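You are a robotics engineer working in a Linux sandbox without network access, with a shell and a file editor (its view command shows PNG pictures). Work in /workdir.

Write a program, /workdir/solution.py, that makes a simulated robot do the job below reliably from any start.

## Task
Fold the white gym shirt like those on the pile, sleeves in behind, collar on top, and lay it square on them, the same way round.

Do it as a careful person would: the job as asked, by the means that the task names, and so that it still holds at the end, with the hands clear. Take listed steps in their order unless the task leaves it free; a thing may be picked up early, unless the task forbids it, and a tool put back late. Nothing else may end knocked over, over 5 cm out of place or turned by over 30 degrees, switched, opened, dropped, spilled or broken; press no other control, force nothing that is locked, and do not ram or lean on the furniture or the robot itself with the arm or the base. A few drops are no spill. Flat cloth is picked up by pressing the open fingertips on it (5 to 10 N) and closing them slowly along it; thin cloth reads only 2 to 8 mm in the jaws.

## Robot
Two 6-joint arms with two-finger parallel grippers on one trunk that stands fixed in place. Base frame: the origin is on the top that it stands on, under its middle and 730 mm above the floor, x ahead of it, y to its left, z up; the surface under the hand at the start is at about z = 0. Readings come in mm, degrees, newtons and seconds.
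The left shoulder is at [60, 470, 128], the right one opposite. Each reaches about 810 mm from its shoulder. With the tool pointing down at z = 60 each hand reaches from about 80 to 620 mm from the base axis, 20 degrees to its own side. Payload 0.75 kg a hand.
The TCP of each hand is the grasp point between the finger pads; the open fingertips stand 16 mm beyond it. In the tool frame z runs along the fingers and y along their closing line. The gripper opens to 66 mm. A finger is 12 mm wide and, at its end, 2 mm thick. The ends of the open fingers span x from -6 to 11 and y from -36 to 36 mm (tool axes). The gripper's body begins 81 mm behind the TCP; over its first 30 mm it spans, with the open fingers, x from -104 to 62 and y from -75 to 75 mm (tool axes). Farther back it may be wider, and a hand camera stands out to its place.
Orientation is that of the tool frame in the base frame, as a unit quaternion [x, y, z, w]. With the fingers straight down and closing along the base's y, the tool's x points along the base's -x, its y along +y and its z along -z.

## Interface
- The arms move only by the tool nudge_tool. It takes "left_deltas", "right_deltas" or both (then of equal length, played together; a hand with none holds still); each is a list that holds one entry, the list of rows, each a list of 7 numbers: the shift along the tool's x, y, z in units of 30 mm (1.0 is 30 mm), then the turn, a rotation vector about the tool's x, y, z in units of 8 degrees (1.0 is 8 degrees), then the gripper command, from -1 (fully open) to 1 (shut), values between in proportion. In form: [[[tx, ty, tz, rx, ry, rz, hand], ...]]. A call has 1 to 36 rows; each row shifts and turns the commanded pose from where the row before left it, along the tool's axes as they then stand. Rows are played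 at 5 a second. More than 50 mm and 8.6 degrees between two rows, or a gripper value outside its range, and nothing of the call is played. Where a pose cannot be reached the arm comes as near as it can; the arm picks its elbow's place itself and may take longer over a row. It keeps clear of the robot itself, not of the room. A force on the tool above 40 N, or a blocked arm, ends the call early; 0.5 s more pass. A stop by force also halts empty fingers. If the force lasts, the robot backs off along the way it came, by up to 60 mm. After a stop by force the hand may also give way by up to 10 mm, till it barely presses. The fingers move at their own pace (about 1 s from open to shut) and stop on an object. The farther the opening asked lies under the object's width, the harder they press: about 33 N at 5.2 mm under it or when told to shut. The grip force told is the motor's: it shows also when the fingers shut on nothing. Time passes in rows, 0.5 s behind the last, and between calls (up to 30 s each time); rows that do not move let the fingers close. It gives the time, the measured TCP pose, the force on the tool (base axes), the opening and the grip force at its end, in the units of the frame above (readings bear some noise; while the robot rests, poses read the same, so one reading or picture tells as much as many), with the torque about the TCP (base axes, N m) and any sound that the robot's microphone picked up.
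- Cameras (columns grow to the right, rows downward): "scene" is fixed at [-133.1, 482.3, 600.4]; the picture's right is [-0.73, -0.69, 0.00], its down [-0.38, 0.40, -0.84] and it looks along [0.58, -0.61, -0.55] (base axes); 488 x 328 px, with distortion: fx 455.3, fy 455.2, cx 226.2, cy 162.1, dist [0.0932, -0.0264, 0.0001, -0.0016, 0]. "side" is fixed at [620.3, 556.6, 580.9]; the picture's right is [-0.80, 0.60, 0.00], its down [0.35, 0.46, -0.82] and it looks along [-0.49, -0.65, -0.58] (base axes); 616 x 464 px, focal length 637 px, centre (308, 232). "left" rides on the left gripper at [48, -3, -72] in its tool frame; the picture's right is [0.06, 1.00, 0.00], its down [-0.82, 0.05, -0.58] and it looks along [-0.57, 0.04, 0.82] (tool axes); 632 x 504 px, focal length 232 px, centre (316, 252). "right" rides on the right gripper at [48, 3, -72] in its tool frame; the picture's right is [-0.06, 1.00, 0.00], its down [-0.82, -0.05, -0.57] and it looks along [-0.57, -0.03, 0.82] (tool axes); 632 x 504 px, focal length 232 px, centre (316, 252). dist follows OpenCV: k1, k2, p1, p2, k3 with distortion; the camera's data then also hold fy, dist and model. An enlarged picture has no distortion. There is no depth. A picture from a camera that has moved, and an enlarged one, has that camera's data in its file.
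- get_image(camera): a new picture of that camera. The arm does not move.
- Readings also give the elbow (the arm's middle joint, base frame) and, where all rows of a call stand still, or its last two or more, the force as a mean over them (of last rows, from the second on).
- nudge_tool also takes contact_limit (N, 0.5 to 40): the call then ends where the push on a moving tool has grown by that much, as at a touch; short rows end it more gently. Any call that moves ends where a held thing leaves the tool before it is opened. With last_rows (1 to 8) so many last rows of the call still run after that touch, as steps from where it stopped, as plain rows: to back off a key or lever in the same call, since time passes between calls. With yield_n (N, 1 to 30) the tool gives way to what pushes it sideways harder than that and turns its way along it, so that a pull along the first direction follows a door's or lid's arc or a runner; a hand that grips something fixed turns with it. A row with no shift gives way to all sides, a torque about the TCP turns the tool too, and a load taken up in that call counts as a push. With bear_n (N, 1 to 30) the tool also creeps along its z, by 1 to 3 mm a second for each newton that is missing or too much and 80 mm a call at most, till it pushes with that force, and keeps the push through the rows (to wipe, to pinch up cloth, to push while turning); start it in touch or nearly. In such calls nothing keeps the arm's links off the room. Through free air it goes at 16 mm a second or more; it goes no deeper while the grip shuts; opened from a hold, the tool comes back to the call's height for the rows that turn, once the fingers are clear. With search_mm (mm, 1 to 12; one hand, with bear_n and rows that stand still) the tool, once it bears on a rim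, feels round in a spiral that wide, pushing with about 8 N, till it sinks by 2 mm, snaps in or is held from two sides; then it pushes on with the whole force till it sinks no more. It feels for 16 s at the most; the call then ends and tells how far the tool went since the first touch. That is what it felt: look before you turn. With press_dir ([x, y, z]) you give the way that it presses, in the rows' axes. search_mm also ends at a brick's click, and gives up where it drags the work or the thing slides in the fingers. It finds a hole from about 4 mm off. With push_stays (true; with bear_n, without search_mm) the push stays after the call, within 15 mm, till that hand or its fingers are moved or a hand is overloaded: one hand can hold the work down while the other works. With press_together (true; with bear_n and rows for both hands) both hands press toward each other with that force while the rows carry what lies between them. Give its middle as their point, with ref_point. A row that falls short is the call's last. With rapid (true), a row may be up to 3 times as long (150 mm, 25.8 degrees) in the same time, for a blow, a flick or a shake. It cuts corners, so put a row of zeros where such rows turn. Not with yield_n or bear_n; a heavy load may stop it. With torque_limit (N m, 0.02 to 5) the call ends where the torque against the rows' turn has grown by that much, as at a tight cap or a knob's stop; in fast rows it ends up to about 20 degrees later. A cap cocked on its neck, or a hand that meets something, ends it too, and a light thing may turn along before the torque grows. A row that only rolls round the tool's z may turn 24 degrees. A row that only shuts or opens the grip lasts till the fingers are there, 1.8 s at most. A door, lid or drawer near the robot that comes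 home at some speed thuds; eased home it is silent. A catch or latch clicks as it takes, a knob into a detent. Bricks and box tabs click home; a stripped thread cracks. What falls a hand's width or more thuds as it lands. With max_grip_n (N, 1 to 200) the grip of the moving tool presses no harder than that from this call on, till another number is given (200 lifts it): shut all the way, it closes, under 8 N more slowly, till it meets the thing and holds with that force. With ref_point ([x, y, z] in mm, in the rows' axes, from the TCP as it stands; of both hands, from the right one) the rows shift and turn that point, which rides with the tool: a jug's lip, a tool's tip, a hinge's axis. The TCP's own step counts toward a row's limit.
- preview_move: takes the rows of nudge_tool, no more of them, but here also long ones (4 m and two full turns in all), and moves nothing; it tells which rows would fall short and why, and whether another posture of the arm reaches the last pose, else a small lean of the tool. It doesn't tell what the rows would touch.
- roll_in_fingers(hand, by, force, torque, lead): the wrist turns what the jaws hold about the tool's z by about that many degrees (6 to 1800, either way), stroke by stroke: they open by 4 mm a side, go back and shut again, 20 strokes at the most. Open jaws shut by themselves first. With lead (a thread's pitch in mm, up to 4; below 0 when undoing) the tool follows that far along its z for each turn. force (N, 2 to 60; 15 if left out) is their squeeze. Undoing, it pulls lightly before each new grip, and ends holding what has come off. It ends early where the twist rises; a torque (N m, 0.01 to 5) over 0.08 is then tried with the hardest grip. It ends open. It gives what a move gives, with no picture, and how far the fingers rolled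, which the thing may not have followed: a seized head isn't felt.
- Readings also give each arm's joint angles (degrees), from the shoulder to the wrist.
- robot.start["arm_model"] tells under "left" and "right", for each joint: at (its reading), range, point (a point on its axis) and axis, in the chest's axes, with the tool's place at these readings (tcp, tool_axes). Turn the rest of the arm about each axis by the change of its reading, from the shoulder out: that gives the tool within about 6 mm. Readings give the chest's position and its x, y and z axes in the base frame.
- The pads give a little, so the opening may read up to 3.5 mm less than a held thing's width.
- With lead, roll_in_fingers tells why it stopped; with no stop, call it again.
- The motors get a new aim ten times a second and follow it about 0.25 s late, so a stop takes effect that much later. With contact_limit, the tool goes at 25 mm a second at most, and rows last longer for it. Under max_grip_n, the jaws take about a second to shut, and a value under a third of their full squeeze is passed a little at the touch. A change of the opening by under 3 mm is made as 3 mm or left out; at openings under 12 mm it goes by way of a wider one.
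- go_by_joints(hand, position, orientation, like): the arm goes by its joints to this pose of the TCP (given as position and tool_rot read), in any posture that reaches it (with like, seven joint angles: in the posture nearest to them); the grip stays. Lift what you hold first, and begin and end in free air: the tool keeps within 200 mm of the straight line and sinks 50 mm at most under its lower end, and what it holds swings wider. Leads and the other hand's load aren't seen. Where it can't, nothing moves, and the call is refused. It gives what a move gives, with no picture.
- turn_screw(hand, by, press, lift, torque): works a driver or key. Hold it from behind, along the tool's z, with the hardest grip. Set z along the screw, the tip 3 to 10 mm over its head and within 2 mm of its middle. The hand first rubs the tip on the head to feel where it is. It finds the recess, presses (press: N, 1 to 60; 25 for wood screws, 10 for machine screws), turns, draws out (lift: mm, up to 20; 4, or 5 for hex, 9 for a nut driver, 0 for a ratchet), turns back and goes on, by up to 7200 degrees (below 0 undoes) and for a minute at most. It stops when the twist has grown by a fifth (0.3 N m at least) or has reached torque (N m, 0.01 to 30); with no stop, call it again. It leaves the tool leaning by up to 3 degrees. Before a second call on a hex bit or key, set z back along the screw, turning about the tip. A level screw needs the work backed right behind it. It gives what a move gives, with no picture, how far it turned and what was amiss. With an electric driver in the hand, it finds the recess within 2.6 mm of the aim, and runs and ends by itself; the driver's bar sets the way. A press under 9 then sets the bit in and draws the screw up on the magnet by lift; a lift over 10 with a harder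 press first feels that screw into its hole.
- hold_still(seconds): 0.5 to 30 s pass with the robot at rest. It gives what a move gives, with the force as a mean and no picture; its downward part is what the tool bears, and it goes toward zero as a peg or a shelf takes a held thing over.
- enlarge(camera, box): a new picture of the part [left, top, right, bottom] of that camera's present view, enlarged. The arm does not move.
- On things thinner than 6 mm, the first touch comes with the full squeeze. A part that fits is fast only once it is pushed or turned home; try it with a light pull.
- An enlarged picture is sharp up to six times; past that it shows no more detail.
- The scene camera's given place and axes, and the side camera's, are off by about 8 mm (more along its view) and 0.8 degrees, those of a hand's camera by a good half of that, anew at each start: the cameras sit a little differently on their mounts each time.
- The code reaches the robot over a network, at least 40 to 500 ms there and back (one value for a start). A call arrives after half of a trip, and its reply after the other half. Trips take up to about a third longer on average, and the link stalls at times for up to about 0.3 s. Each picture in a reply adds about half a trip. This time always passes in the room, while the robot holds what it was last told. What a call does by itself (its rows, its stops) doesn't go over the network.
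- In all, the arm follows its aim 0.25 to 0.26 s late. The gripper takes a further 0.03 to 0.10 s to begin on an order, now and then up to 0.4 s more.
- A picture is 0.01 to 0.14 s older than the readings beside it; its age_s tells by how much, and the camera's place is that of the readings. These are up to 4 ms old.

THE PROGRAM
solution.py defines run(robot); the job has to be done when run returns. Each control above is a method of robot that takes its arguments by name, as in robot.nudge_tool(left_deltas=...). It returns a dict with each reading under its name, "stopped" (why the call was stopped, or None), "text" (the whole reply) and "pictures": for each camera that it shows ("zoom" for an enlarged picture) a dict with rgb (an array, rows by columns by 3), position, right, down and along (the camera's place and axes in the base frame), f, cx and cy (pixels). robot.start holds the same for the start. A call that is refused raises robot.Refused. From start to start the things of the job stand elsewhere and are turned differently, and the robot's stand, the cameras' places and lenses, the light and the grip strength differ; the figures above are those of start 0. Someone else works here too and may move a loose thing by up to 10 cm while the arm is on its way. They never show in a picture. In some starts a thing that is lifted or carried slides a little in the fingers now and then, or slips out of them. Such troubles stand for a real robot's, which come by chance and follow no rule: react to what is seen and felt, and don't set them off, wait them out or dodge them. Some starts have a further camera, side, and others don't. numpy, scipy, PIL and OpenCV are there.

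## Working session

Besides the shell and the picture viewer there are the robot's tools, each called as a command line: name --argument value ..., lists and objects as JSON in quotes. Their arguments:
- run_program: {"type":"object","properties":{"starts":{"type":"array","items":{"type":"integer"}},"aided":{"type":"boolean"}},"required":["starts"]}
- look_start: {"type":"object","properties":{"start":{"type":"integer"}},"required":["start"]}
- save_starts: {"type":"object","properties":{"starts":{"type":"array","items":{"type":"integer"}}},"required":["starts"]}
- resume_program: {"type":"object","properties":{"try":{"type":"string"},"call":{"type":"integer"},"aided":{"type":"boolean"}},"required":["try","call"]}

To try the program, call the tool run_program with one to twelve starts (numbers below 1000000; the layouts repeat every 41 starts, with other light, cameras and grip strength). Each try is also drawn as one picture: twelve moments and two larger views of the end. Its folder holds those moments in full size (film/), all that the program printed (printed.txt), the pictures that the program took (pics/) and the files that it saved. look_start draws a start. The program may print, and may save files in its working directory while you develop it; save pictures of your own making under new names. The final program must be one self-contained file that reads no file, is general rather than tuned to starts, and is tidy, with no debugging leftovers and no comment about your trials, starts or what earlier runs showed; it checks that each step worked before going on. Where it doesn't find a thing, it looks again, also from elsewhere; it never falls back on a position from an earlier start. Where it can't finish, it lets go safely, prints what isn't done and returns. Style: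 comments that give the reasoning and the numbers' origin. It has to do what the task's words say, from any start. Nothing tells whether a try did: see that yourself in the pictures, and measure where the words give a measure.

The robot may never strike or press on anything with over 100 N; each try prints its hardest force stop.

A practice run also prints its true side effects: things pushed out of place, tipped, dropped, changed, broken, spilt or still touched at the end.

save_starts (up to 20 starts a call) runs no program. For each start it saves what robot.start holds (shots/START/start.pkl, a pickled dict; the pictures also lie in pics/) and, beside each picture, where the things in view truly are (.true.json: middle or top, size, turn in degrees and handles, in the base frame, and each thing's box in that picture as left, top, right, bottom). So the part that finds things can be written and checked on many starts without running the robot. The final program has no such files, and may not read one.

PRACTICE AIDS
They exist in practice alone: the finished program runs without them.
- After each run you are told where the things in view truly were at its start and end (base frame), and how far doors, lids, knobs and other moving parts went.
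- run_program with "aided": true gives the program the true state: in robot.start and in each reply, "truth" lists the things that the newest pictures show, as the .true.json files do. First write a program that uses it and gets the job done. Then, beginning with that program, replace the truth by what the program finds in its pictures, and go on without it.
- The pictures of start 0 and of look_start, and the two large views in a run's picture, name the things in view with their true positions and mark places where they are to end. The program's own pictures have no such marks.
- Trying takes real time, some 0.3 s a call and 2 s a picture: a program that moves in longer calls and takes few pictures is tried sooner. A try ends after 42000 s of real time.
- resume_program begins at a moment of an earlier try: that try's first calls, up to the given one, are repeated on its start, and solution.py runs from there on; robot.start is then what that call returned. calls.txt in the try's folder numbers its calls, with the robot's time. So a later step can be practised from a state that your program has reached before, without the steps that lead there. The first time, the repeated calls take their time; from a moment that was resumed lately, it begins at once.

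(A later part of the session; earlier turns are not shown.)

```bash
cd /workdir && ls && wc -l p1_core.py p2_vision.py p3_plan.py p4_job.py dev.py build.py variants.py mock.py && cat p1_core.py
```

```text
bk.py
build.py
dev.py
dl.py
e1.py
e2.py
e3.py
e4.py
e5.py
geo0.py
geo1.py
geo2.py
geo3.py
geo4.py
geo5.py
geo6.py
hz.py
lib0.py
lib1.py
lib2.py
lv.py
mk.sh
mock.py
mont.py
ob.py
old_carry.py
old_p3_run013.py
old_p3_run020.py
old_p3_run022.py
old_p4_run012.py
old_p4_run013.py
old_p4_run014.py
old_p4_run019.py
old_p4_run020.py
old_p4_run022.py
p1_core.py
p2_vision.py
p3_plan.py
p4_job.py
pics
pk.py
pk2.py
rb.py
rs.sh
runs
rv.py
shots
show.py
sl.py
solution.py
start0
sv.py
sv2.py
t1.py
t2.py
t3.py
t4.py
t5.py
t6.py
t7.py
t8.py
t_.py
t_a.py
tl.py
tools_overview.py
tr.sh
v
variants.py
  296 p1_core.py
  329 p2_vision.py
  171 p3_plan.py
  469 p4_job.py
   71 dev.py
   15 build.py
    1 variants.py
   77 mock.py
 1429 total
"""Fold the gym shirt like those on the pile and lay it on them.

Lengths are in mm and angles in degrees, in the base frame. A garment's own
frame has u from the middle of the hem toward the collar and v to the left of it.
"""
from itertools import product

import cv2
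import numpy as np
from scipy import ndimage
from scipy.spatial.transform import Rotation

HANDS = ("left", "right")
UP = np.array([0.0, 0.0, 1.0])

# Figures from the robot's description.
TIP = 16.0                      # the fingertips stand this far beyond the TCP
OPEN = 66.0                     # full opening of the jaws
ROW_MM, ROW_DEG = 30.0, 8.0     # units of a row
MAX_MM, MAX_DEG = 48.0, 8.3     # just under the 50 mm and 8.6 degrees allowed per row
MAX_ROWS = 36
# Points of the gripper's body in tool axes from the fingertips: the spans that are given for its
# first 30 mm (the jaws' rail along y, a bracket either way along x), the wrist behind it,
# and the rim of the camera, 15 mm from its lens.
BODY = np.array([(x, side * y, z) for x, y in ((-104, 35), (-45, 75), (45, 75), (62, 30))
                 for side in (-1, 0, 1) for z in (-97, -127)]
                + [(x, y, -216) for x in (-45, 45) for y in (-45, 45)]
                + [(62, y, -77) for y in (-18, 18)], float)

TRAVEL_Z = 110.0                # fingertips cross the table this high, over baskets and piles


class Trouble(Exception):
    """A step did not work and cannot be put right."""


    """A step did not work, but the shirt has been found anew and the step can be begun again."""


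# ---------------------------------------------------------------- geometry

def rot(axis, degrees):
    """Rotation matrix about an axis."""
    return cv2.Rodrigues(np.asarray(axis, float) * np.radians(degrees))[0]


def rot_y(degrees):
    c, s = np.cos(np.radians(degrees)), np.sin(np.radians(degrees))
    return np.array([[c, 0, s], [0, 1, 0], [-s, 0, c]])


def rot_z(degrees):
    c, s = np.cos(np.radians(degrees)), np.sin(np.radians(degrees))
    return np.array([[c, -s, 0], [s, c, 0], [0, 0, 1]])


def turn_vector(matrix):
    """Rotation vector in degrees."""
    return Rotation.from_matrix(matrix).as_rotvec(degrees=True)


def heading(degrees):
    return np.array([np.cos(np.radians(degrees)), np.sin(np.radians(degrees))])


def bearing(vector):
    return float(np.degrees(np.arctan2(vector[1], vector[0])))


def wrap(degrees):
    return (degrees + 180.0) % 360.0 - 180.0


def at_height(xy, z):
    return np.array([xy[0], xy[1], z], float)


def tool(yaw, lean=0.0):
    """Tool axes with the hand camera looking toward yaw and the fingers leaning that way.

    The jaws close across yaw, so both fingertips stand at the same height."""
    return rot_z(yaw) @ rot_y(180.0 - lean)


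def tipped(axes, toward, degrees):
    """Tool axes tipped so that fingers that pointed down point toward a bearing."""
    return rot(at_height(heading(toward - 90.0), 0), degrees) @ axes


def place(pose, points):
    """Points (u, v) of a garment lying at pose (x, y, turn), in the base frame."""
    return np.asarray(points, float) @ rot_z(pose[2])[:2, :2].T + np.asarray(pose[:2])


def unplace(pose, points):
    """Points of the base frame in the frame of a garment."""
    return (np.asarray(points, float) - np.asarray(pose[:2])) @ rot_z(pose[2])[:2, :2]


def along_outline(polygon, step):
    """Evenly spread points on a closed polygon."""
    closed = np.vstack([polygon, polygon[:1]])
    run = np.r_[0, np.cumsum(np.linalg.norm(np.diff(closed, axis=0), axis=1))]
    s = np.arange(0, run[-1], step)
    return np.c_[np.interp(s, run, closed[:, 0]), np.interp(s, run, closed[:, 1])]


# ---------------------------------------------------------------- the arms

class Arm:
    """One arm: its kinematics, its readings and their errors.

    Angles are kept as (azimuth, upper arm from upright, elbow bend, forearm roll, wrist bend,
    tool roll). A pose is (fingertip middle, tool axes)."""

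    def __init__(self, name, start):
        self.name = name
        model = start["arm_model"][name]
        points = np.array(model["point"], float)
        self.shoulder = points[1] + np.array(start["chest position"])
        self.upper = np.linalg.norm(points[3] - points[1])
        self.fore = np.linalg.norm(points[5] - points[3])
        self.hand = np.linalg.norm(np.array(model["tcp"]) - points[5]) + TIP
        # The upper arm is cranked, so its line differs from the shoulder's reading by a fixed angle.
        line = points[3] - points[1]
        crank = np.degrees(np.arcsin(np.hypot(*line[:2]) / self.upper))
        crank = crank * np.sign(line[:2] @ (points[5] - points[1])[:2]) - model["at"][1]
        ranges = np.array(model["range"], float)[[0, 1, 3, 4, 5, 6]]
        self.ranges = ranges + np.array([0, crank, -crank, 0, 0, 0])[:, None]
        self.errors = np.zeros(12)      # six joint zeros, then shift and turn of the camera's mount
        self.read(start)
        picture = start["pictures"][name]
        tip, axes = self.reading
        self.mount = (axes.T @ (picture["position"] - tip),
                      axes.T @ np.c_[picture["right"], picture["down"], picture["along"]])
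        self.opening = OPEN             # what the jaws were last told

    def read(self, reply):
        axes = Rotation.from_quat(reply[self.name + "_tool_rot"]).as_matrix()
        self.reading = (np.array(reply[self.name + "_position"]) + TIP * axes[:, 2], axes)
        self.width = reply[self.name + "_grip_width"]

    def angles(self, tip, axes):
        wrist = tip - self.hand * axes[:, 2] - self.shoulder
        a, b = self.upper, self.fore
        d = min(np.linalg.norm(wrist), a + b - 1e-6)
        slope = np.degrees(np.arctan2(np.hypot(wrist[0], wrist[1]), wrist[2]))
        upper = slope - np.degrees(np.arccos(np.clip((a * a + d * d - b * b) / (2 * a * d), -1, 1)))
        fore = slope + np.degrees(np.arccos(np.clip((b * b + d * d - a * a) / (2 * b * d), -1, 1)))
        m = (rot_z(bearing(wrist)) @ rot_y(fore)).T @ axes
        return np.array([bearing(wrist), upper, fore - upper, bearing(m[:2, 2]),
                         np.degrees(np.arccos(np.clip(m[2, 2], -1, 1))), bearing((-m[2, 0], m[2, 1]))])

    def links(self, q):
        """Elbow, wrist and pose at these angles."""
        swing = rot_z(q[0])
        fore = swing @ rot_y(q[1] + q[2])
        axes = fore @ rot_z(q[3]) @ rot_y(q[4]) @ rot_z(q[5])
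        elbow = self.shoulder + self.upper * (swing @ rot_y(q[1]))[:, 2]
        wrist = elbow + self.fore * fore[:, 2]
        return elbow, wrist, (wrist + self.hand * axes[:, 2], axes)

    def shifted(self, pose, change):
        return self.links(self.angles(*pose) + change)[2]

    @property
    def pose(self):
        """Where the fingertips truly are."""
        return self.shifted(self.reading, self.errors[:6])

    def as_read(self, step):
        """What the readings will say when the hand truly stands at a step."""
        return (*self.shifted(step[:2], -self.errors[:6]), step[2])

    def camera(self, pose, errors=None):
        """Place and axes of the hand's camera when the tool truly has this pose."""
        errors = self.errors if errors is None else errors
        tip, axes = pose
        return (tip + axes @ (self.mount[0] + errors[6:9]),
                axes @ cv2.Rodrigues(np.radians(errors[9:]))[0] @ self.mount[1])

    def slack(self, tip, axes):
        """How far, in degrees, the nearest joint is from trouble; below 0 the pose is avoided.

        An elbow within 20 degrees of straight and a wrist within 15 are trouble too: there small
        steps of the tool need large steps of the joints."""
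        q = self.angles(tip, axes) - self.errors[:6]
        stretch = np.linalg.norm(tip - self.hand * axes[:, 2] - self.shoulder) - self.upper - self.fore
        return min((q - self.ranges[:, 0]).min() - 3, (self.ranges[:, 1] - q).min() - 3,
                   q[2] - 20 - max(stretch, 0), 150 - q[2], q[4] - 15)

    def spine(self, pose):
        """Points along the forearm and the hand, for keeping the two arms apart."""
        elbow, wrist, _ = self.links(self.angles(*pose[:2]))
        return np.vstack([np.linspace(elbow, wrist, 5), np.linspace(wrist, pose[0] - 100 * pose[1][:, 2], 3)])


def between(a, b, share):
    """The step (fingertips, axes, opening) that lies a share of the way from a to b."""
    turn = cv2.Rodrigues(np.radians(turn_vector(a[1].T @ b[1])) * share)[0]
    return a[0] + (b[0] - a[0]) * share, a[1] @ turn, a[2] + (b[2] - a[2]) * share


def effort(a, b):
    """How many of the longest plain rows lie between two steps."""
    return max(np.linalg.norm(b[0] - a[0]) / MAX_MM, np.linalg.norm(turn_vector(a[1].T @ b[1])) / MAX_DEG, 1e-3)


def line(a, b, rows):
    """Evenly spaced steps from a (left out) to b."""
    return [between(a, b, k / rows) for k in range(1, rows + 1)]


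def rows_of(steps):
    """The rows that lead from each step to the next, as nudge_tool takes them."""
    return [[[*map(float, a[1].T @ (b[0] - TIP * b[1][:, 2] - a[0] + TIP * a[1][:, 2]) / ROW_MM),
              *map(float, turn_vector(a[1].T @ b[1]) / ROW_DEG), float(np.clip(1 - 2 * b[2] / OPEN, -1, 1))]
             for a, b in zip(steps, steps[1:])]]


class Rig:
    """Moves the two arms along tracks of steps (fingertips, axes, opening), in true coordinates.

    Friction stops a hand several mm short of its command. Each call counts its rows from where the
    hand is read to be, so that lag cancels in a call that goes on the way the last one ended."""

    def __init__(self, robot):
        self.robot = robot
        self.arms = {name: Arm(name, robot.start) for name in HANDS}

    def step(self, hand):
        """The step at which a hand stands."""
        return (*self.arms[hand].pose, self.arms[hand].opening)

    def play(self, tracks, **options):
        """Plays the tracks together; returns whether they ran to their end."""
        count = max(map(len, tracks.values()))
        told = {h: [(*self.arms[h].reading, self.arms[h].opening)] for h in tracks}
        for k in range(count):
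            goals = {h: self.arms[h].as_read(track[min(k, len(track) - 1)]) for h, track in tracks.items()}
            rows = int(np.ceil(max(effort(told[h][-1], goals[h]) for h in tracks) / (3 if "rapid" in options else 1)))
            for h in tracks:
                told[h] += line(told[h][-1], goals[h], rows)
        count = max(map(len, told.values())) - 1
        return all(self._call({h: steps[k:k + MAX_ROWS + 1] for h, steps in told.items()}, options)
                   for k in range(0, count, MAX_ROWS))

    def _call(self, told, options):
        reply = self.robot.nudge_tool(**{h + "_deltas": rows_of(steps) for h, steps in told.items()}, **options)
        for h, arm in self.arms.items():
            arm.read(reply)
            if h in told:
                arm.opening = told[h][-1][2]
        return not reply["stopped"] and "out of reach" not in reply["text"]

    def allows(self, hand, steps):
        """Whether a hand can go through these steps without meeting the robot's own body."""
        arm = self.arms[hand]
        rows = rows_of([(*arm.reading, arm.opening)] + [arm.as_read(step) for step in steps])
        return "fall short" not in self.robot.preview_move(**{hand + "_deltas": rows})["text"]

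    def route(self, hand, start, goal, height):
        """Corners of a way to goal: up, across by the joints (which is always in reach), down."""
        arm = self.arms[hand]

        def raised(step):
            tip = at_height(step[0], max(step[0][2], height))
            while tip[2] > step[0][2] + 5 and arm.slack(tip, step[1]) < 0:
                tip[2] -= 5
            return tip, step[1], step[2]

        a, b = raised(start), raised(goal)
        qa, qb = arm.angles(*a[:2]), arm.angles(*b[:2])
        corners = [start, a]
        for share in np.linspace(0, 1, 13)[1:]:
            tip, axes = arm.links(qa + (qb - qa) * share)[2]
            floor = a[0][2] + (b[0][2] - a[0][2]) * share
            corners.append((at_height(tip, max(tip[2], min(floor, height))), axes, goal[2]))
        return corners + [goal]

    def travel(self, goals, height=TRAVEL_Z, first=None):
        """Takes the hands to their goals through free air, after the tracks in first."""
        first = {h: (first or {}).get(h, [self.step(h)]) for h in goals}
        lead = max(map(len, first.values()))
        routes = {h: self.route(h, first[h][-1], goal, height) for h, goal in goals.items()}
        cost = {h: np.cumsum([0, *map(effort, r, r[1:])]) for h, r in routes.items()}
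        rows = int(np.ceil(1.08 * max(c[-1] for c in cost.values()))) + 1
        tracks = {}
        for h, corners in routes.items():
            marks = np.interp(np.linspace(0, cost[h][-1], rows + 1)[1:], cost[h], np.arange(len(corners)))
            index = np.minimum(marks.astype(int), len(corners) - 2)
            tracks[h] = (first[h] + first[h][-1:] * (lead - len(first[h]))
                         + [between(corners[i], corners[i + 1], m - i) for i, m in zip(index, marks)])[lead == 1:]
        return self.play(tracks)
```

```bash
cd /workdir && cat p2_vision.py
```

```text
# ---------------------------------------------------------------- pictures

# The plan view covers all that the arms can reach: x0, y0, cell size, cells along x and y.
PLAN_X, PLAN_Y, CELL, PLAN_SHAPE = -60.0, -720.0, 4.0, (225, 360)
PLAN_POINTS = np.stack(np.meshgrid(PLAN_X + CELL * np.arange(PLAN_SHAPE[0]),
                                   PLAN_Y + CELL * np.arange(PLAN_SHAPE[1]), indexing="ij"), -1)
CLOTH_Z = 2.0       # half the thickness of a shirt lying flat


def cell_of(points):
    index = np.round((np.asarray(points)[..., :2] - (PLAN_X, PLAN_Y)) / CELL).astype(int)
    return np.clip(index[..., 0], 0, PLAN_SHAPE[0] - 1), np.clip(index[..., 1], 0, PLAN_SHAPE[1] - 1)


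def plan_mask(polygon):
    mask = np.zeros(PLAN_SHAPE, np.uint8)
    corners = (polygon - (PLAN_X, PLAN_Y))[:, ::-1] / CELL
    return cv2.fillPoly(mask, [np.round(corners * 16).astype(np.int32)], 1, shift=4) > 0


class View:
    """A hand camera's picture, sorted into white cloth, brown table top and the rest."""

    def __init__(self, picture, arm):
        self.arm = arm
        self.f, self.centre = picture["f"], np.array([picture["cx"], picture["cy"]])
        axes = np.c_[picture["right"], picture["down"], picture["along"]] @ arm.mount[1].T
        axes = Rotation.from_matrix(axes).as_matrix()
        self.angles = arm.angles(picture["position"] - axes @ arm.mount[0], axes)
        self._sort(picture["rgb"].astype(np.float32))

    def camera(self, errors=None):
        errors = self.arm.errors if errors is None else errors
        return self.arm.camera(self.arm.links(self.angles + errors[:6])[2], errors)

    def pixels(self, points):
        """Columns and rows of base frame points; far off the picture for those behind it."""
        position, axes = self.camera()
        local = (points - position) @ axes
        return np.where(local[..., 2:] > 1, self.f * local[..., :2] / np.maximum(local[..., 2:], 1)
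                        + self.centre - 0.5, -1e4).astype(np.float32)

    def sample(self, image, points):
        where = self.pixels(points)
        return cv2.remap(image.astype(np.float32), where[..., 0], where[..., 1], cv2.INTER_LINEAR)

    def plan(self, image, z):
        """An image of this view as it falls on the level z."""
        return self.sample(image, np.dstack([PLAN_POINTS, np.full(PLAN_SHAPE, z)]))

    def shows(self, points, z):
        """Which points on the level z are in the picture, not hidden and near enough to be sharp."""
        points = np.c_[points, np.full(len(points), z)]
        near = np.linalg.norm(points - self.camera()[0], axis=1) < 2.5 * self.f
        return near & (self.sample(self.clear, points[None])[0] > 0.9)

    def _sort(self, rgb):
        # Exposure and colour cast differ, so all is judged against the cloth's own white: the
        # brightest part of what lies well within the arms' reach, which leaves out walls and floor.
        smooth = cv2.GaussianBlur(rgb, (0, 0), 1.0) + 3.0
        reach = at_height((0, 0), 0) + np.dstack([PLAN_POINTS[35:165:2, 65:295:2], np.zeros((65, 115))])
        seen = self.sample(smooth, reach).reshape(-1, 3)
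        seen = seen[seen[:, 0] > 0]
        if len(seen) < 50:
            seen = smooth.reshape(-1, 3)
        least = seen.min(1)
        white = np.median(seen[least >= 0.8 * np.percentile(least, 99)], axis=0)
        self.light = smooth[..., 2] / white[2]
        warmth = smooth[..., 0] / white[0] / self.light
        # Against that white the wood has 1.5 to 2 times as much red as blue, the black robot and
        # shaded cloth about as much; the robot stays under a third of the brightness.
        self.cloth = (self.light > 0.45) & (warmth > 0.8) & (warmth < 1.2)
        self.table = ndimage.binary_opening((warmth > 1.27) & (self.light < 0.5)
                                            & (smooth[..., 0] > 0.13 * white[0]), np.ones((3, 3)))
        self.clear = ndimage.binary_erosion(ndimage.binary_closing(self.cloth | self.table, iterations=3),
                                            iterations=7)
        # Glare turns the wood grey or white but never blue or green: that is some other thing.
        green = smooth[..., 1] / white[1] / (self.light * (1 + warmth) / 2)
        self.thing = ndimage.binary_opening(((warmth < 0.75) | (np.abs(green - 1) > 0.3))
                                            & (smooth / white > 0.2).any(2), np.ones((3, 3)))
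        self._trace(cv2.GaussianBlur(rgb[..., 2], (0, 0), 0.7))

    def _trace(self, blue):
        """Finds, to a part of a pixel, the edges where cloth ends on bare table."""
        mask = self.cloth.astype(np.uint8)
        outlines = cv2.findContours(mask, cv2.RETR_EXTERNAL, cv2.CHAIN_APPROX_NONE)[0]
        points = np.vstack([np.zeros((0, 2), int)] + [c[::3, 0] for c in outlines if len(c) > 40])
        slope = np.gradient(cv2.GaussianBlur(mask.astype(np.float32), (0, 0), 2.0))
        out = -np.c_[slope[1][points[:, 1], points[:, 0]], slope[0][points[:, 1], points[:, 0]]]
        out /= np.linalg.norm(out, axis=1, keepdims=True) + 1e-9

        def across(image, offsets):
            where = points[:, None] + offsets[None, :, None] * out[:, None]
            return ndimage.map_coordinates(image, [where[..., 1], where[..., 0]], order=1)

        offsets = np.arange(-3.0, 4.1, 0.5)
        profile = across(blue, offsets)
        low, high = profile[:, -3:].mean(1, keepdims=True), profile[:, :3].mean(1, keepdims=True)
        edge = offsets[0] - 0.25 + 0.5 * np.clip((profile - low) / np.maximum(high - low, 1), 0, 1).sum(1)
        good = (across(self.table.astype(np.float32), np.array([4.0, 6.0])).min(1) > 0.5) & (high > 1.5 * low)[:, 0]
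        pixels = (points + edge[:, None] * out)[good] + 0.5
        self.rays = np.c_[(pixels - self.centre) / self.f, np.ones(len(pixels))]
        self.outward = np.c_[out[good] / self.f, np.zeros(len(pixels))]

    def edge_points(self, z, errors=None, rays=None):
        """The edges as they fall on the level z, and the mm that a pixel spans there."""
        position, axes = self.camera(errors)
        way = (self.rays if rays is None else rays) @ axes.T
        depth = (z - position[2]) / np.minimum(way[:, 2], -0.05)
        return position[:2] + way[:, :2] * depth[:, None], depth * np.linalg.norm(way, axis=1) / self.f


def votes(views, z):
    """Per cell of the plan, how many views show cloth and how many bare table on the level z."""
    return (sum(view.plan(view.cloth, z) for view in views), sum(view.plan(view.table, z) for view in views))


def search(views, polygon, z, turns, near=None, radius=0.0, without=None):
    """The pose at which an outline best covers cloth with bare table round it, and that share."""
    cloth, table = votes(views, z)
    evidence = ((cloth - table) / np.maximum(cloth + table, 1)).astype(np.float32)
    if without is not None:
        evidence[without] = 0
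    evidence = cv2.resize(evidence, None, fx=0.5, fy=0.5, interpolation=cv2.INTER_AREA)
    middle = (polygon.min(0) + polygon.max(0)) / 2
    half = int(np.linalg.norm(polygon - middle, axis=1).max() / (2 * CELL)) + 5
    padded = cv2.copyMakeBorder(evidence, half, half, half, half, cv2.BORDER_CONSTANT)
    where = PLAN_POINTS[:2 * evidence.shape[0]:2, :2 * evidence.shape[1]:2] + CELL / 2
    best = (-np.inf, None)
    for turn in turns:
        inside = np.zeros((2 * half + 1,) * 2, np.uint8)
        corners = place((0, 0, turn), polygon - middle)[:, ::-1] / (2 * CELL) + half
        cv2.fillPoly(inside, [np.round(corners).astype(np.int32)], 1)
        pattern = 2.0 * inside - cv2.dilate(inside, np.ones((9, 9), np.uint8))
        score = cv2.matchTemplate(padded, pattern.astype(np.float32), cv2.TM_CCORR) / np.abs(pattern).sum()
        if near is not None:
            score[np.linalg.norm(where - near, axis=2) > radius] = -np.inf
        peak = np.unravel_index(score.argmax(), score.shape)
        if score[peak] > best[0]:
            best = (float(score[peak]), np.array([*place((*where[peak], turn), -middle), turn]))
    return best[1], best[0]


def fit_outline(views, outline, guess, spread, z, gates, bulge=0.0, about=None, calibrate=False):
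    """Least squares of the edges in the views against outline(values), a polygon on the level z.

    The values are held to their guess by spread; bulge is the radius of the edges' rounding. With
    about (a point and a radius), only the edges there count. With calibrate, the errors of the arms are found
    too. Returns the values and the share of the outline in view that edges bear out."""
    arms = list(dict.fromkeys(view.arm for view in views)) if calibrate else []
    size = len(guess)
    x = np.concatenate([guess] + [arm.errors for arm in arms]).astype(float)
    centre = np.r_[guess, np.zeros(12 * len(arms))]
    spread = np.concatenate([spread] + [ARM_SPREAD] * len(arms))

    def errors(x, view):
        return x[size + 12 * arms.index(view.arm):][:12] if arms else None

    def counted(points):
        return True if about is None else np.linalg.norm(points - about[0], axis=1) < about[1]

    def sides(x):
        corners = outline(x[:size])
        run = np.roll(corners, -1, axis=0) - corners
        length = np.maximum(np.linalg.norm(run, axis=1), 1e-6)
        area = np.sum(corners[:, 0] * run[:, 1] - corners[:, 1] * run[:, 0])
        return corners, run, length, np.sign(area) * run[:, ::-1] * (1, -1) / length[:, None]

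    for gate in gates:
        corners, run, length, normal = sides(x)
        matched = []
        for view in views:
            points, scale = view.edge_points(z, errors(x, view))
            out = view.edge_points(z, errors(x, view), view.rays + view.outward)[0] - points
            off = points[:, None] - corners
            off -= np.clip((off * run).sum(2) / length ** 2, 0, 1)[..., None] * run
            # An edge only matches a side that faces the same way.
            distance = np.linalg.norm(off, axis=2) + 1e3 * ((out @ normal.T <= 0) | (length < 1))
            keep = (distance.min(1) < 2 * gate) & (scale < 6) & counted(points)
            side = distance.argmin(1)[keep]
            # A slanting line of sight grazes a rounded edge and meets its middle level farther out.
            position = view.camera(errors(x, view))[0]
            slant = ((points[keep] - position[:2]) * normal[side]).sum(1) / (position[2] - z)
            matched.append((view, view.rays[keep], side, scale[keep], bulge * (np.hypot(1, slant) - 1)))
        side, scale, graze = (np.concatenate([m[k] for m in matched]) for k in (2, 3, 4))

        def edges(x):
            return np.vstack([view.edge_points(z, errors(x, view), rays)[0] for view, rays, *_ in matched])

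        def misfit(x, points):
            corners, _, _, normal = sides(x)
            return ((points - corners[side]) * normal[side]).sum(1) - graze

        points = edges(x)
        miss = misfit(x, points)
        slope = np.column_stack([(misfit(x + d, points if k < size else edges(x + d)) - miss) / 0.01
                                 for k, d in enumerate(0.01 * np.eye(len(x)))])
        # Neighbouring edge points share their errors, so each counts as good to 2 px and 2 mm only.
        weight = np.clip(1 - (miss / (2 * gate)) ** 2, 0, 1) ** 2 / (4 * scale ** 2 + 4)
        x = x - np.linalg.solve(slope.T @ (weight[:, None] * slope) + np.diag(spread ** -2.0),
                                slope.T @ (weight * miss) + (x - centre) / spread ** 2)
    for k, arm in enumerate(arms):
        arm.errors = x[size + 12 * k:][:12]
    points = edges(x)
    rim = along_outline(outline(x[:size]), 10.0)
    shown = (sum(view.shows(rim, z) for view in views) > 0) & counted(rim)
    if not len(points) or shown.sum() < 5:
        return x[:size], 0.0
    return x[:size], float(np.mean(np.linalg.norm(rim[shown, None] - points, axis=2).min(1) < 1.5 * gates[-1]))


# How far the joints' zeros (degrees) and the camera's mount (mm, degrees) may be off: the wrist
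# carries the 2 to 6 degrees that the robot's description gives, the large joints its few mm.
ARM_SPREAD = np.array([0.9, 0.5, 0.5, 2.2, 1.6, 1.9, 4.0, 4.0, 4.0, 0.4, 0.4, 0.4])

# The left half of a child's T-shirt, as a first guess that the pictures correct.
HEM, ARMPIT, CUFF_LOW, CUFF_HIGH, SHOULDER, NECK, COLLAR_TIP, NAPE_SIDE, NAPE = range(9)
T_SHIRT = np.array([(0, 166), (262, 166), (247, 204), (341, 263), (400, 162),
                    (438, 68), (451, 53), (438, 29), (435, 0)], float)


def mirrored(half):
    return np.vstack([half, half[-2::-1] * (1, -1)])


def survey_shirt(views):
    """Finds the open shirt's pose and outline, and the errors of both arms along with them."""
    pose, cover = search(views, mirrored(T_SHIRT), CLOTH_Z, np.arange(-180, 180, 8))
    if cover < 0.3:
        return None
    # First the shirt keeps its shape while the cameras come into line; then its corners go free,
    # but for the hem's u and the nape's v, which define its frame.
    pose, _ = fit_outline(views, lambda p: place(p, mirrored(T_SHIRT)), pose, np.array([200.0, 200, 60]),
                          CLOTH_Z, (45, 35, 25, 15, 8), calibrate=True)
    spread = np.full(T_SHIRT.size, 6.0)
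    spread[[0, -1]] = 1e-3
    values, borne = fit_outline(views, lambda p: place(p[:3], mirrored(p[3:].reshape(-1, 2))),
                                np.r_[pose, T_SHIRT.ravel()], np.r_[200, 200, 60, spread],
                                CLOTH_Z, (8, 5, 4, 3), calibrate=True)
    return (values[:3], values[3:].reshape(-1, 2)) if borne > 0.6 else None



def folded_outline(half, sides=(None, None), end=(0.0, 0.0)):
    """What is left of the shirt's outline after folding.

    sides holds, for its left and right, None or the fold's distances from the middle at hem and
    shoulder; end holds the u at which each side begins."""
    parts = []
    for side, first in zip(sides, end):
        if side is None:
            parts.append(half)
            continue
        last = np.interp(side[1], half[[NECK, SHOULDER], 1], half[[NECK, SHOULDER], 0])
        parts.append(np.vstack([(first, np.interp(first, (0, last), side)), (last, side[1]), half[NECK:]]))
    return np.vstack([parts[0], parts[1][-2::-1] * (1, -1)])


def pile_outline(half, length, width):
    """A shirt folded to this size, about its middle."""
    top = half[COLLAR_TIP, 0]
    return folded_outline(half, [(width / 2,) * 2] * 2, (top - length,) * 2) - (top - length / 2, 0)


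PILE_TOP = 42.0         # two folded shirts of eight to twelve layers each
PILE_RIM = 34.0         # the rounded rim of the upper one, which makes the pile's outline


def find_pile(views, half, near, radius, size=None, without=None):
    """The pose (middle, turn toward the collar) and the size of the pile's top shirt, or None."""
    # Unless it is known, a shirt folded in half and to a little over half its width is looked for.
    guess = (half[COLLAR_TIP, 0] / 2, 1.1 * half[HEM, 1]) if size is None else size
    pose, cover = search(views, pile_outline(half, *guess), PILE_RIM, np.arange(0, 180, 6), near, radius, without)
    if cover < 0.3:
        return None
    # The neck's ribbing and opening make the collar's end the darker one.
    patch = np.stack(np.meshgrid(np.linspace(0.25, 0.37, 6) * guess[0], np.linspace(-30, 30, 12)), -1)
    darker = 0.0
    for view in views:
        ends = [np.dstack([place(pose, way * patch), np.full(patch.shape[:2], PILE_TOP)]) for way in (1, -1)]
        if min(view.sample(view.cloth, end).mean() for end in ends) > 0.7:
            darker += view.sample(view.light, ends[1]).mean() - view.sample(view.light, ends[0]).mean()
    pose[2] = wrap(pose[2] + (0 if darker > 0 else 180))
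    give = 10.0 if size is None else 0.1
    values, borne = fit_outline(views, lambda p: place(p, pile_outline(half, *p[3:])), np.r_[pose, guess],
                                np.array([50, 50, 20, give, give]), PILE_RIM, (16, 10, 6, 5))
    return (values[:3], values[3:]) if borne > 0.4 else None


class Table:
    """Where the table's top is free, and how high all else has to be passed."""

    # The post at the origin and the arms' feet, with their radii as the pictures show them.
    POST, FOOT = 55.0, 110.0
    THING = 80.0        # pictures from above give no heights: other things count as high as a basket
    TALL = 600.0        # the post, and the wall that the table's far edge stands against
    DROP = 1.0          # past its other edges a hand may go, but no cloth

    def __init__(self, views, shoulders):
        wood = votes(views, 0.0)[1] > 0.5
        labels, count = ndimage.label(ndimage.binary_opening(wood, np.ones((5, 5))))
        largest = labels == 1 + np.argmax(np.bincount(labels.ravel(), minlength=count + 2)[1:])
        corners = np.vstack([PLAN_POINTS[largest]] + [(PLAN_X, s[1]) for s in shoulders])
        self.top = plan_mask(cv2.convexHull(corners.astype(np.float32))[:, 0])
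        self.fixed = np.where(self.top, 0.0, self.DROP)
        self.far = corners[:, 0].max()
        self.fixed[~self.top & (PLAN_POINTS[..., 0] > self.far - 60)] = self.TALL
        self.fixed[ndimage.binary_opening((sum(view.plan(view.thing, 0.0) for view in views) > 0.5) & ~wood,
                                          np.ones((3, 3)))] = self.THING
        self.fixed[np.linalg.norm(PLAN_POINTS, axis=2) < self.POST] = self.TALL
        for shoulder in shoulders:
            self.fixed[np.linalg.norm(PLAN_POINTS - shoulder[:2], axis=2) < self.FOOT] = self.THING
        self.set_pile(None)

    def set_pile(self, polygon):
        self.height = self.fixed if polygon is None else np.where(plan_mask(polygon), PILE_TOP, self.fixed)
        free = self.height == 0
        self.distance = CELL * (ndimage.distance_transform_edt(free) - ndimage.distance_transform_edt(~free))
        self.height = ndimage.maximum_filter(self.height, 7)

    def room(self, points):
        """Distance to the nearest obstacle; below 0 inside one."""
        return self.distance[cell_of(points)]

    def headroom(self, tip, axes):
        """How far the gripper's body stays over the table and what stands on it."""
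        body = tip + BODY @ axes.T
        return (body[:, 2] - self.height[cell_of(body)]).min()
```

```bash
cd /workdir && cat p3_plan.py
```

```text
# ---------------------------------------------------------------- planning

MARGIN = 25.0           # cloth is kept this far from other things where there is room
FRONT = 85.0            # and this far ahead of the post and the arms' feet
UPRIGHT_REACH = 555.0   # up to this far from its shoulder a hand works upright with the elbow well bent
ABOVE = 65.0            # from this far over a pinch the hand's camera checks the cloth


def backed(step, distance):
    """The step with the hand drawn back along its fingers."""
    return step[0] - distance * step[1][:, 2], step[1], step[2]


def across(axes, outward):
    """The jaws' line of closing, from the inner finger to the one that lies toward the bearing outward."""
    return axes[:, 1] * np.sign(axes[:2, 1] @ heading(outward))


def beyond(value, limit, scale):
    """A cost that is 0 up to the limit and 1 a scale further on."""
    return (np.maximum(value - limit, 0) / scale) ** 2


def farthest(polygon, a, b):
    """The longest way that a corner of an outline goes between two poses."""
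    return np.linalg.norm(place(a, polygon) - place(b, polygon), axis=1).max()


def plan_spot(table, polygon, now, turn, needs):
    """The pose near this turn at which a garment lies clear of all else and handy for the arms.

    Each need (point of the garment, point of the base frame, least, most) bounds a distance.
    Returns None if the pose it has now is nearly as good."""
    rim = along_outline(polygon, 25.0)

    def cost(origins, extra):
        turned = (0, 0, turn + extra)
        room = table.room(origins[:, None] + place(turned, rim)).min(1)
        total = (extra / 10) ** 2 + beyond(-room, -MARGIN, 15) + beyond(-room, -MARGIN / 2, 3)
        total += beyond(-(origins[:, 0] + place(turned, rim)[:, 0].min()), -FRONT, 10)
        for point, centre, least, most in needs:
            distance = np.linalg.norm(origins + place(turned, point) - centre[:2], axis=1)
            total += beyond(distance, most, 30) + beyond(-distance, -least, 20)
        return total

    origins = PLAN_POINTS[40:190:2, 120:260:2].reshape(-1, 2)
    costs = {extra: cost(origins, extra) for extra in range(-30, 31, 5)}
    extra = min(costs, key=lambda e: costs[e].min())
    best = np.array([*origins[costs[extra].argmin()], turn + extra])
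    if cost(now[None, :2], wrap(now[2] - turn))[0] < costs[extra].min() + 4 or farthest(polygon, now, best) < 25:
        return None
    return best


def plan_path(table, polygon, start, goal):
    """Poses from start to goal, a row apart, on a curve that takes the garment round obstacles."""
    middle = (polygon.min(0) + polygon.max(0)) / 2
    rim = along_outline(polygon, 25.0) - middle
    a, b, turn = place(start, middle), place(goal, middle), wrap(goal[2] - start[2])
    bulges = np.stack(np.meshgrid(*[np.arange(-120, 121, 20.0)] * 2), -1).reshape(-1, 2)

    def poses(shares, bulge, delay):
        return (a + (b - a) * shares[:, None] + 4 * (shares * (1 - shares))[:, None] * bulge[..., None, :],
                start[2] + turn * (shares - delay * shares * (1 - shares)))

    options = []
    for delay in (0.0, -0.8, 0.8):
        middles, turns = poses(np.linspace(0, 1, 21), bulges, delay)
        rims = np.array([place((0, 0, t), rim) for t in turns])
        cost = beyond(-table.room(middles[:, :, None] + rims).min(2), -MARGIN, 8).mean(1)
        cost += (np.linalg.norm(bulges, axis=1) / 150) ** 2 + 0.1 * abs(delay)
        options.append((cost.min(), cost.argmin(), delay))
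    _, index, delay = min(options)
    # At 4 degrees and 18 mm a row the cloth is dragged at about 0.1 m/s, too slowly to billow.
    rows = int(np.clip(max(abs(turn) / 4, (np.linalg.norm(b - a) + np.linalg.norm(bulges[index])) / 18), 4, 30))
    middles, turns = poses(np.linspace(0, 1, rows + 1), bulges[index], delay)
    return [np.array([*place((*m, t), -middle), t]) for m, t in zip(middles, turns)]


def plan_contact(arm, path, best, spots):
    """The spot, as near as may be to the best one, by which a hand can drag a garment along a path."""
    ways = np.array([place(pose, spots) for pose in path])
    distance = np.linalg.norm(ways - arm.shoulder[:2], axis=2)
    post = np.linalg.norm(np.linspace(arm.shoulder[:2], ways, 15), axis=3).min((0, 1))
    return spots[np.argmin(beyond(distance.max(0), UPRIGHT_REACH, 60) + beyond(-distance.min(0), -240, 20)
                           + beyond(-post, -150, 5) + (((spots - best) / (30, 80)) ** 2).sum(1))]


def drag_track(arm, path, spot, creep, z, opening):
    """Steps that keep the fingertips on a spot of the garment and turn with it.

    Beyond its upright reach the hand leans outward; each degree gains it 3.4 mm."""
    points = np.array([place(pose, spot + creep * share) for pose, share in zip(path, np.linspace(0, 1, len(path)))])
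    out = points - arm.shoulder[:2]
    azimuths = np.array([bearing(o) for o in out])
    turns = np.array([pose[2] for pose in path])
    lacking = np.maximum(np.linalg.norm(out, axis=1) - UPRIGHT_REACH, 0)
    yaws = turns + np.average(azimuths - turns, weights=lacking + 5)
    leans = np.minimum(lacking / 3.4 / np.maximum(np.cos(np.radians(yaws - azimuths)), 0.5), 40)
    return [(at_height(p, z), tool(yaw, lean), opening) for p, yaw, lean in zip(points, yaws, leans)]


def hand_gap(a, b):
    """The gap between the bodies of the two grippers, along the line from one to the other."""
    way = (b[0] - a[0]) / np.linalg.norm(b[0] - a[0])
    return (b[0] @ way + (BODY @ b[1].T @ way).min()) - (a[0] @ way + (BODY @ a[1].T @ way).max())


def strain(arm, table, steps):
    """A cost for coming near the joints' limits or near obstacles on these steps."""
    return (beyond(-min(arm.slack(*step[:2]) for step in steps), -6, 2)
            + beyond(-min(table.headroom(*step[:2]) for step in steps), -20, 5)
            + beyond(-min(np.linalg.norm(arm.spine(step)[:, :2], axis=1).min() for step in steps), -150, 15))


def plan_hands(arms, table, outward, roll, track, jaws):
    """For each hand how to hold it in a fold whose pinch closes about along the bearing outward.

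    A hold is (axes at the pinch, roll, added lean); track(hand, hold, shares) gives its steps. That
    one is chosen which is nearest to upright, square and fully rolled while in reach and clear."""
    turns = [(roll, 0), (roll / 2, 0), (0, 0)] if roll else [(0, 0), (0, 10), (0, 20)]
    options = {hand: [] for hand in arms}
    for hand, arm in arms.items():
        for side, skew, lean, turn in product((90, -90), (0, -15, 15, -30, 30), (0, 10, 20, 28, 35), turns):
            yaw = outward + side + skew
            hold = (tool(yaw, lean), *turn)
            steps = track(hand, hold, np.linspace(0, 1, 5))
            away = abs(wrap(yaw - bearing(steps[0][0] - arm.shoulder)))
            if away < 140:
                pinch = (steps[0][0] + at_height(heading(outward) * jaws / 2, 0), *steps[0][1:])
                steps = [backed(pinch, ABOVE), pinch, *steps, backed(steps[-1], 45)]
                cost = (skew / 20) ** 2 + (lean / 25) ** 2 + (roll - turn[0]) / 9 + (turn[1] / 12) ** 2
                options[hand].append((cost + strain(arm, table, steps) + beyond(away, 90, 60), hold, steps))
        options[hand] = sorted(options[hand], key=lambda option: option[0])[:25]
    left, right = min(product(options["left"], options["right"]), key=lambda pair: (
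        pair[0][0] + pair[1][0] + beyond(-min(map(hand_gap, pair[0][2], pair[1][2])), -30, 8)))
    return {"left": left[1], "right": right[1]}


def fold_track(grip, landing, hold, outward, rise, shares, apart, sweep, dip):
    """Steps that turn a pinched edge over like a page, from grip to landing.

    The arc is a half circle scaled by rise, slackened on the way up, where a taut flap would
    drag the rest along. The fingers roll to point back at the fold, so the pinched bit lies flat."""
    axes, roll, lean = hold
    steps = []
    for share in shares:
        angle = np.pi * share
        radius = 1 - P['slack'] * max(np.sin(2 * angle), 0) - P['slack2'] * max(-np.sin(2 * angle), 0)
        tip = grip + (landing - grip) * (1 - radius * np.cos(angle)) / 2 + at_height(apart, 0) * min(3 * share, 1)
        tip += at_height(sweep, 0) * np.interp(share, (0.1, 0.55, 0.7, 0.97), (0, 1, 1, 0))
        tip[2] += rise * np.linalg.norm(landing - grip) / 2 * radius * np.sin(angle)
        steps.append((tip, tipped(axes @ rot_y(-lean * min(1.5 * share, 1)), outward, roll * share - dip * (1 - share)), 0.0))
    return steps


def view_step(arm, centre, swing=0.0, yaw=None, height=250.0):
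    """Where a hand looks at a point of the table from its own side, over its fingers.

    The camera sees freely from 12 degrees behind the fingers' line to 34 ahead of it."""
    out = np.asarray(centre[:2]) - arm.shoulder[:2]
    yaw = (bearing(out) if yaw is None else yaw) + swing
    back = np.clip(np.linalg.norm(out) - 230, 60, 190)
    while True:
        tip = at_height(centre - back * heading(yaw), height)
        lean = np.clip(np.degrees(np.arctan2(back + 60, height + 80)) - 20, 0, 35)
        if arm.slack(tip, tool(yaw, lean)) > 3 or back > 400:
            return tip, tool(yaw, lean), OPEN
        back += 15
```

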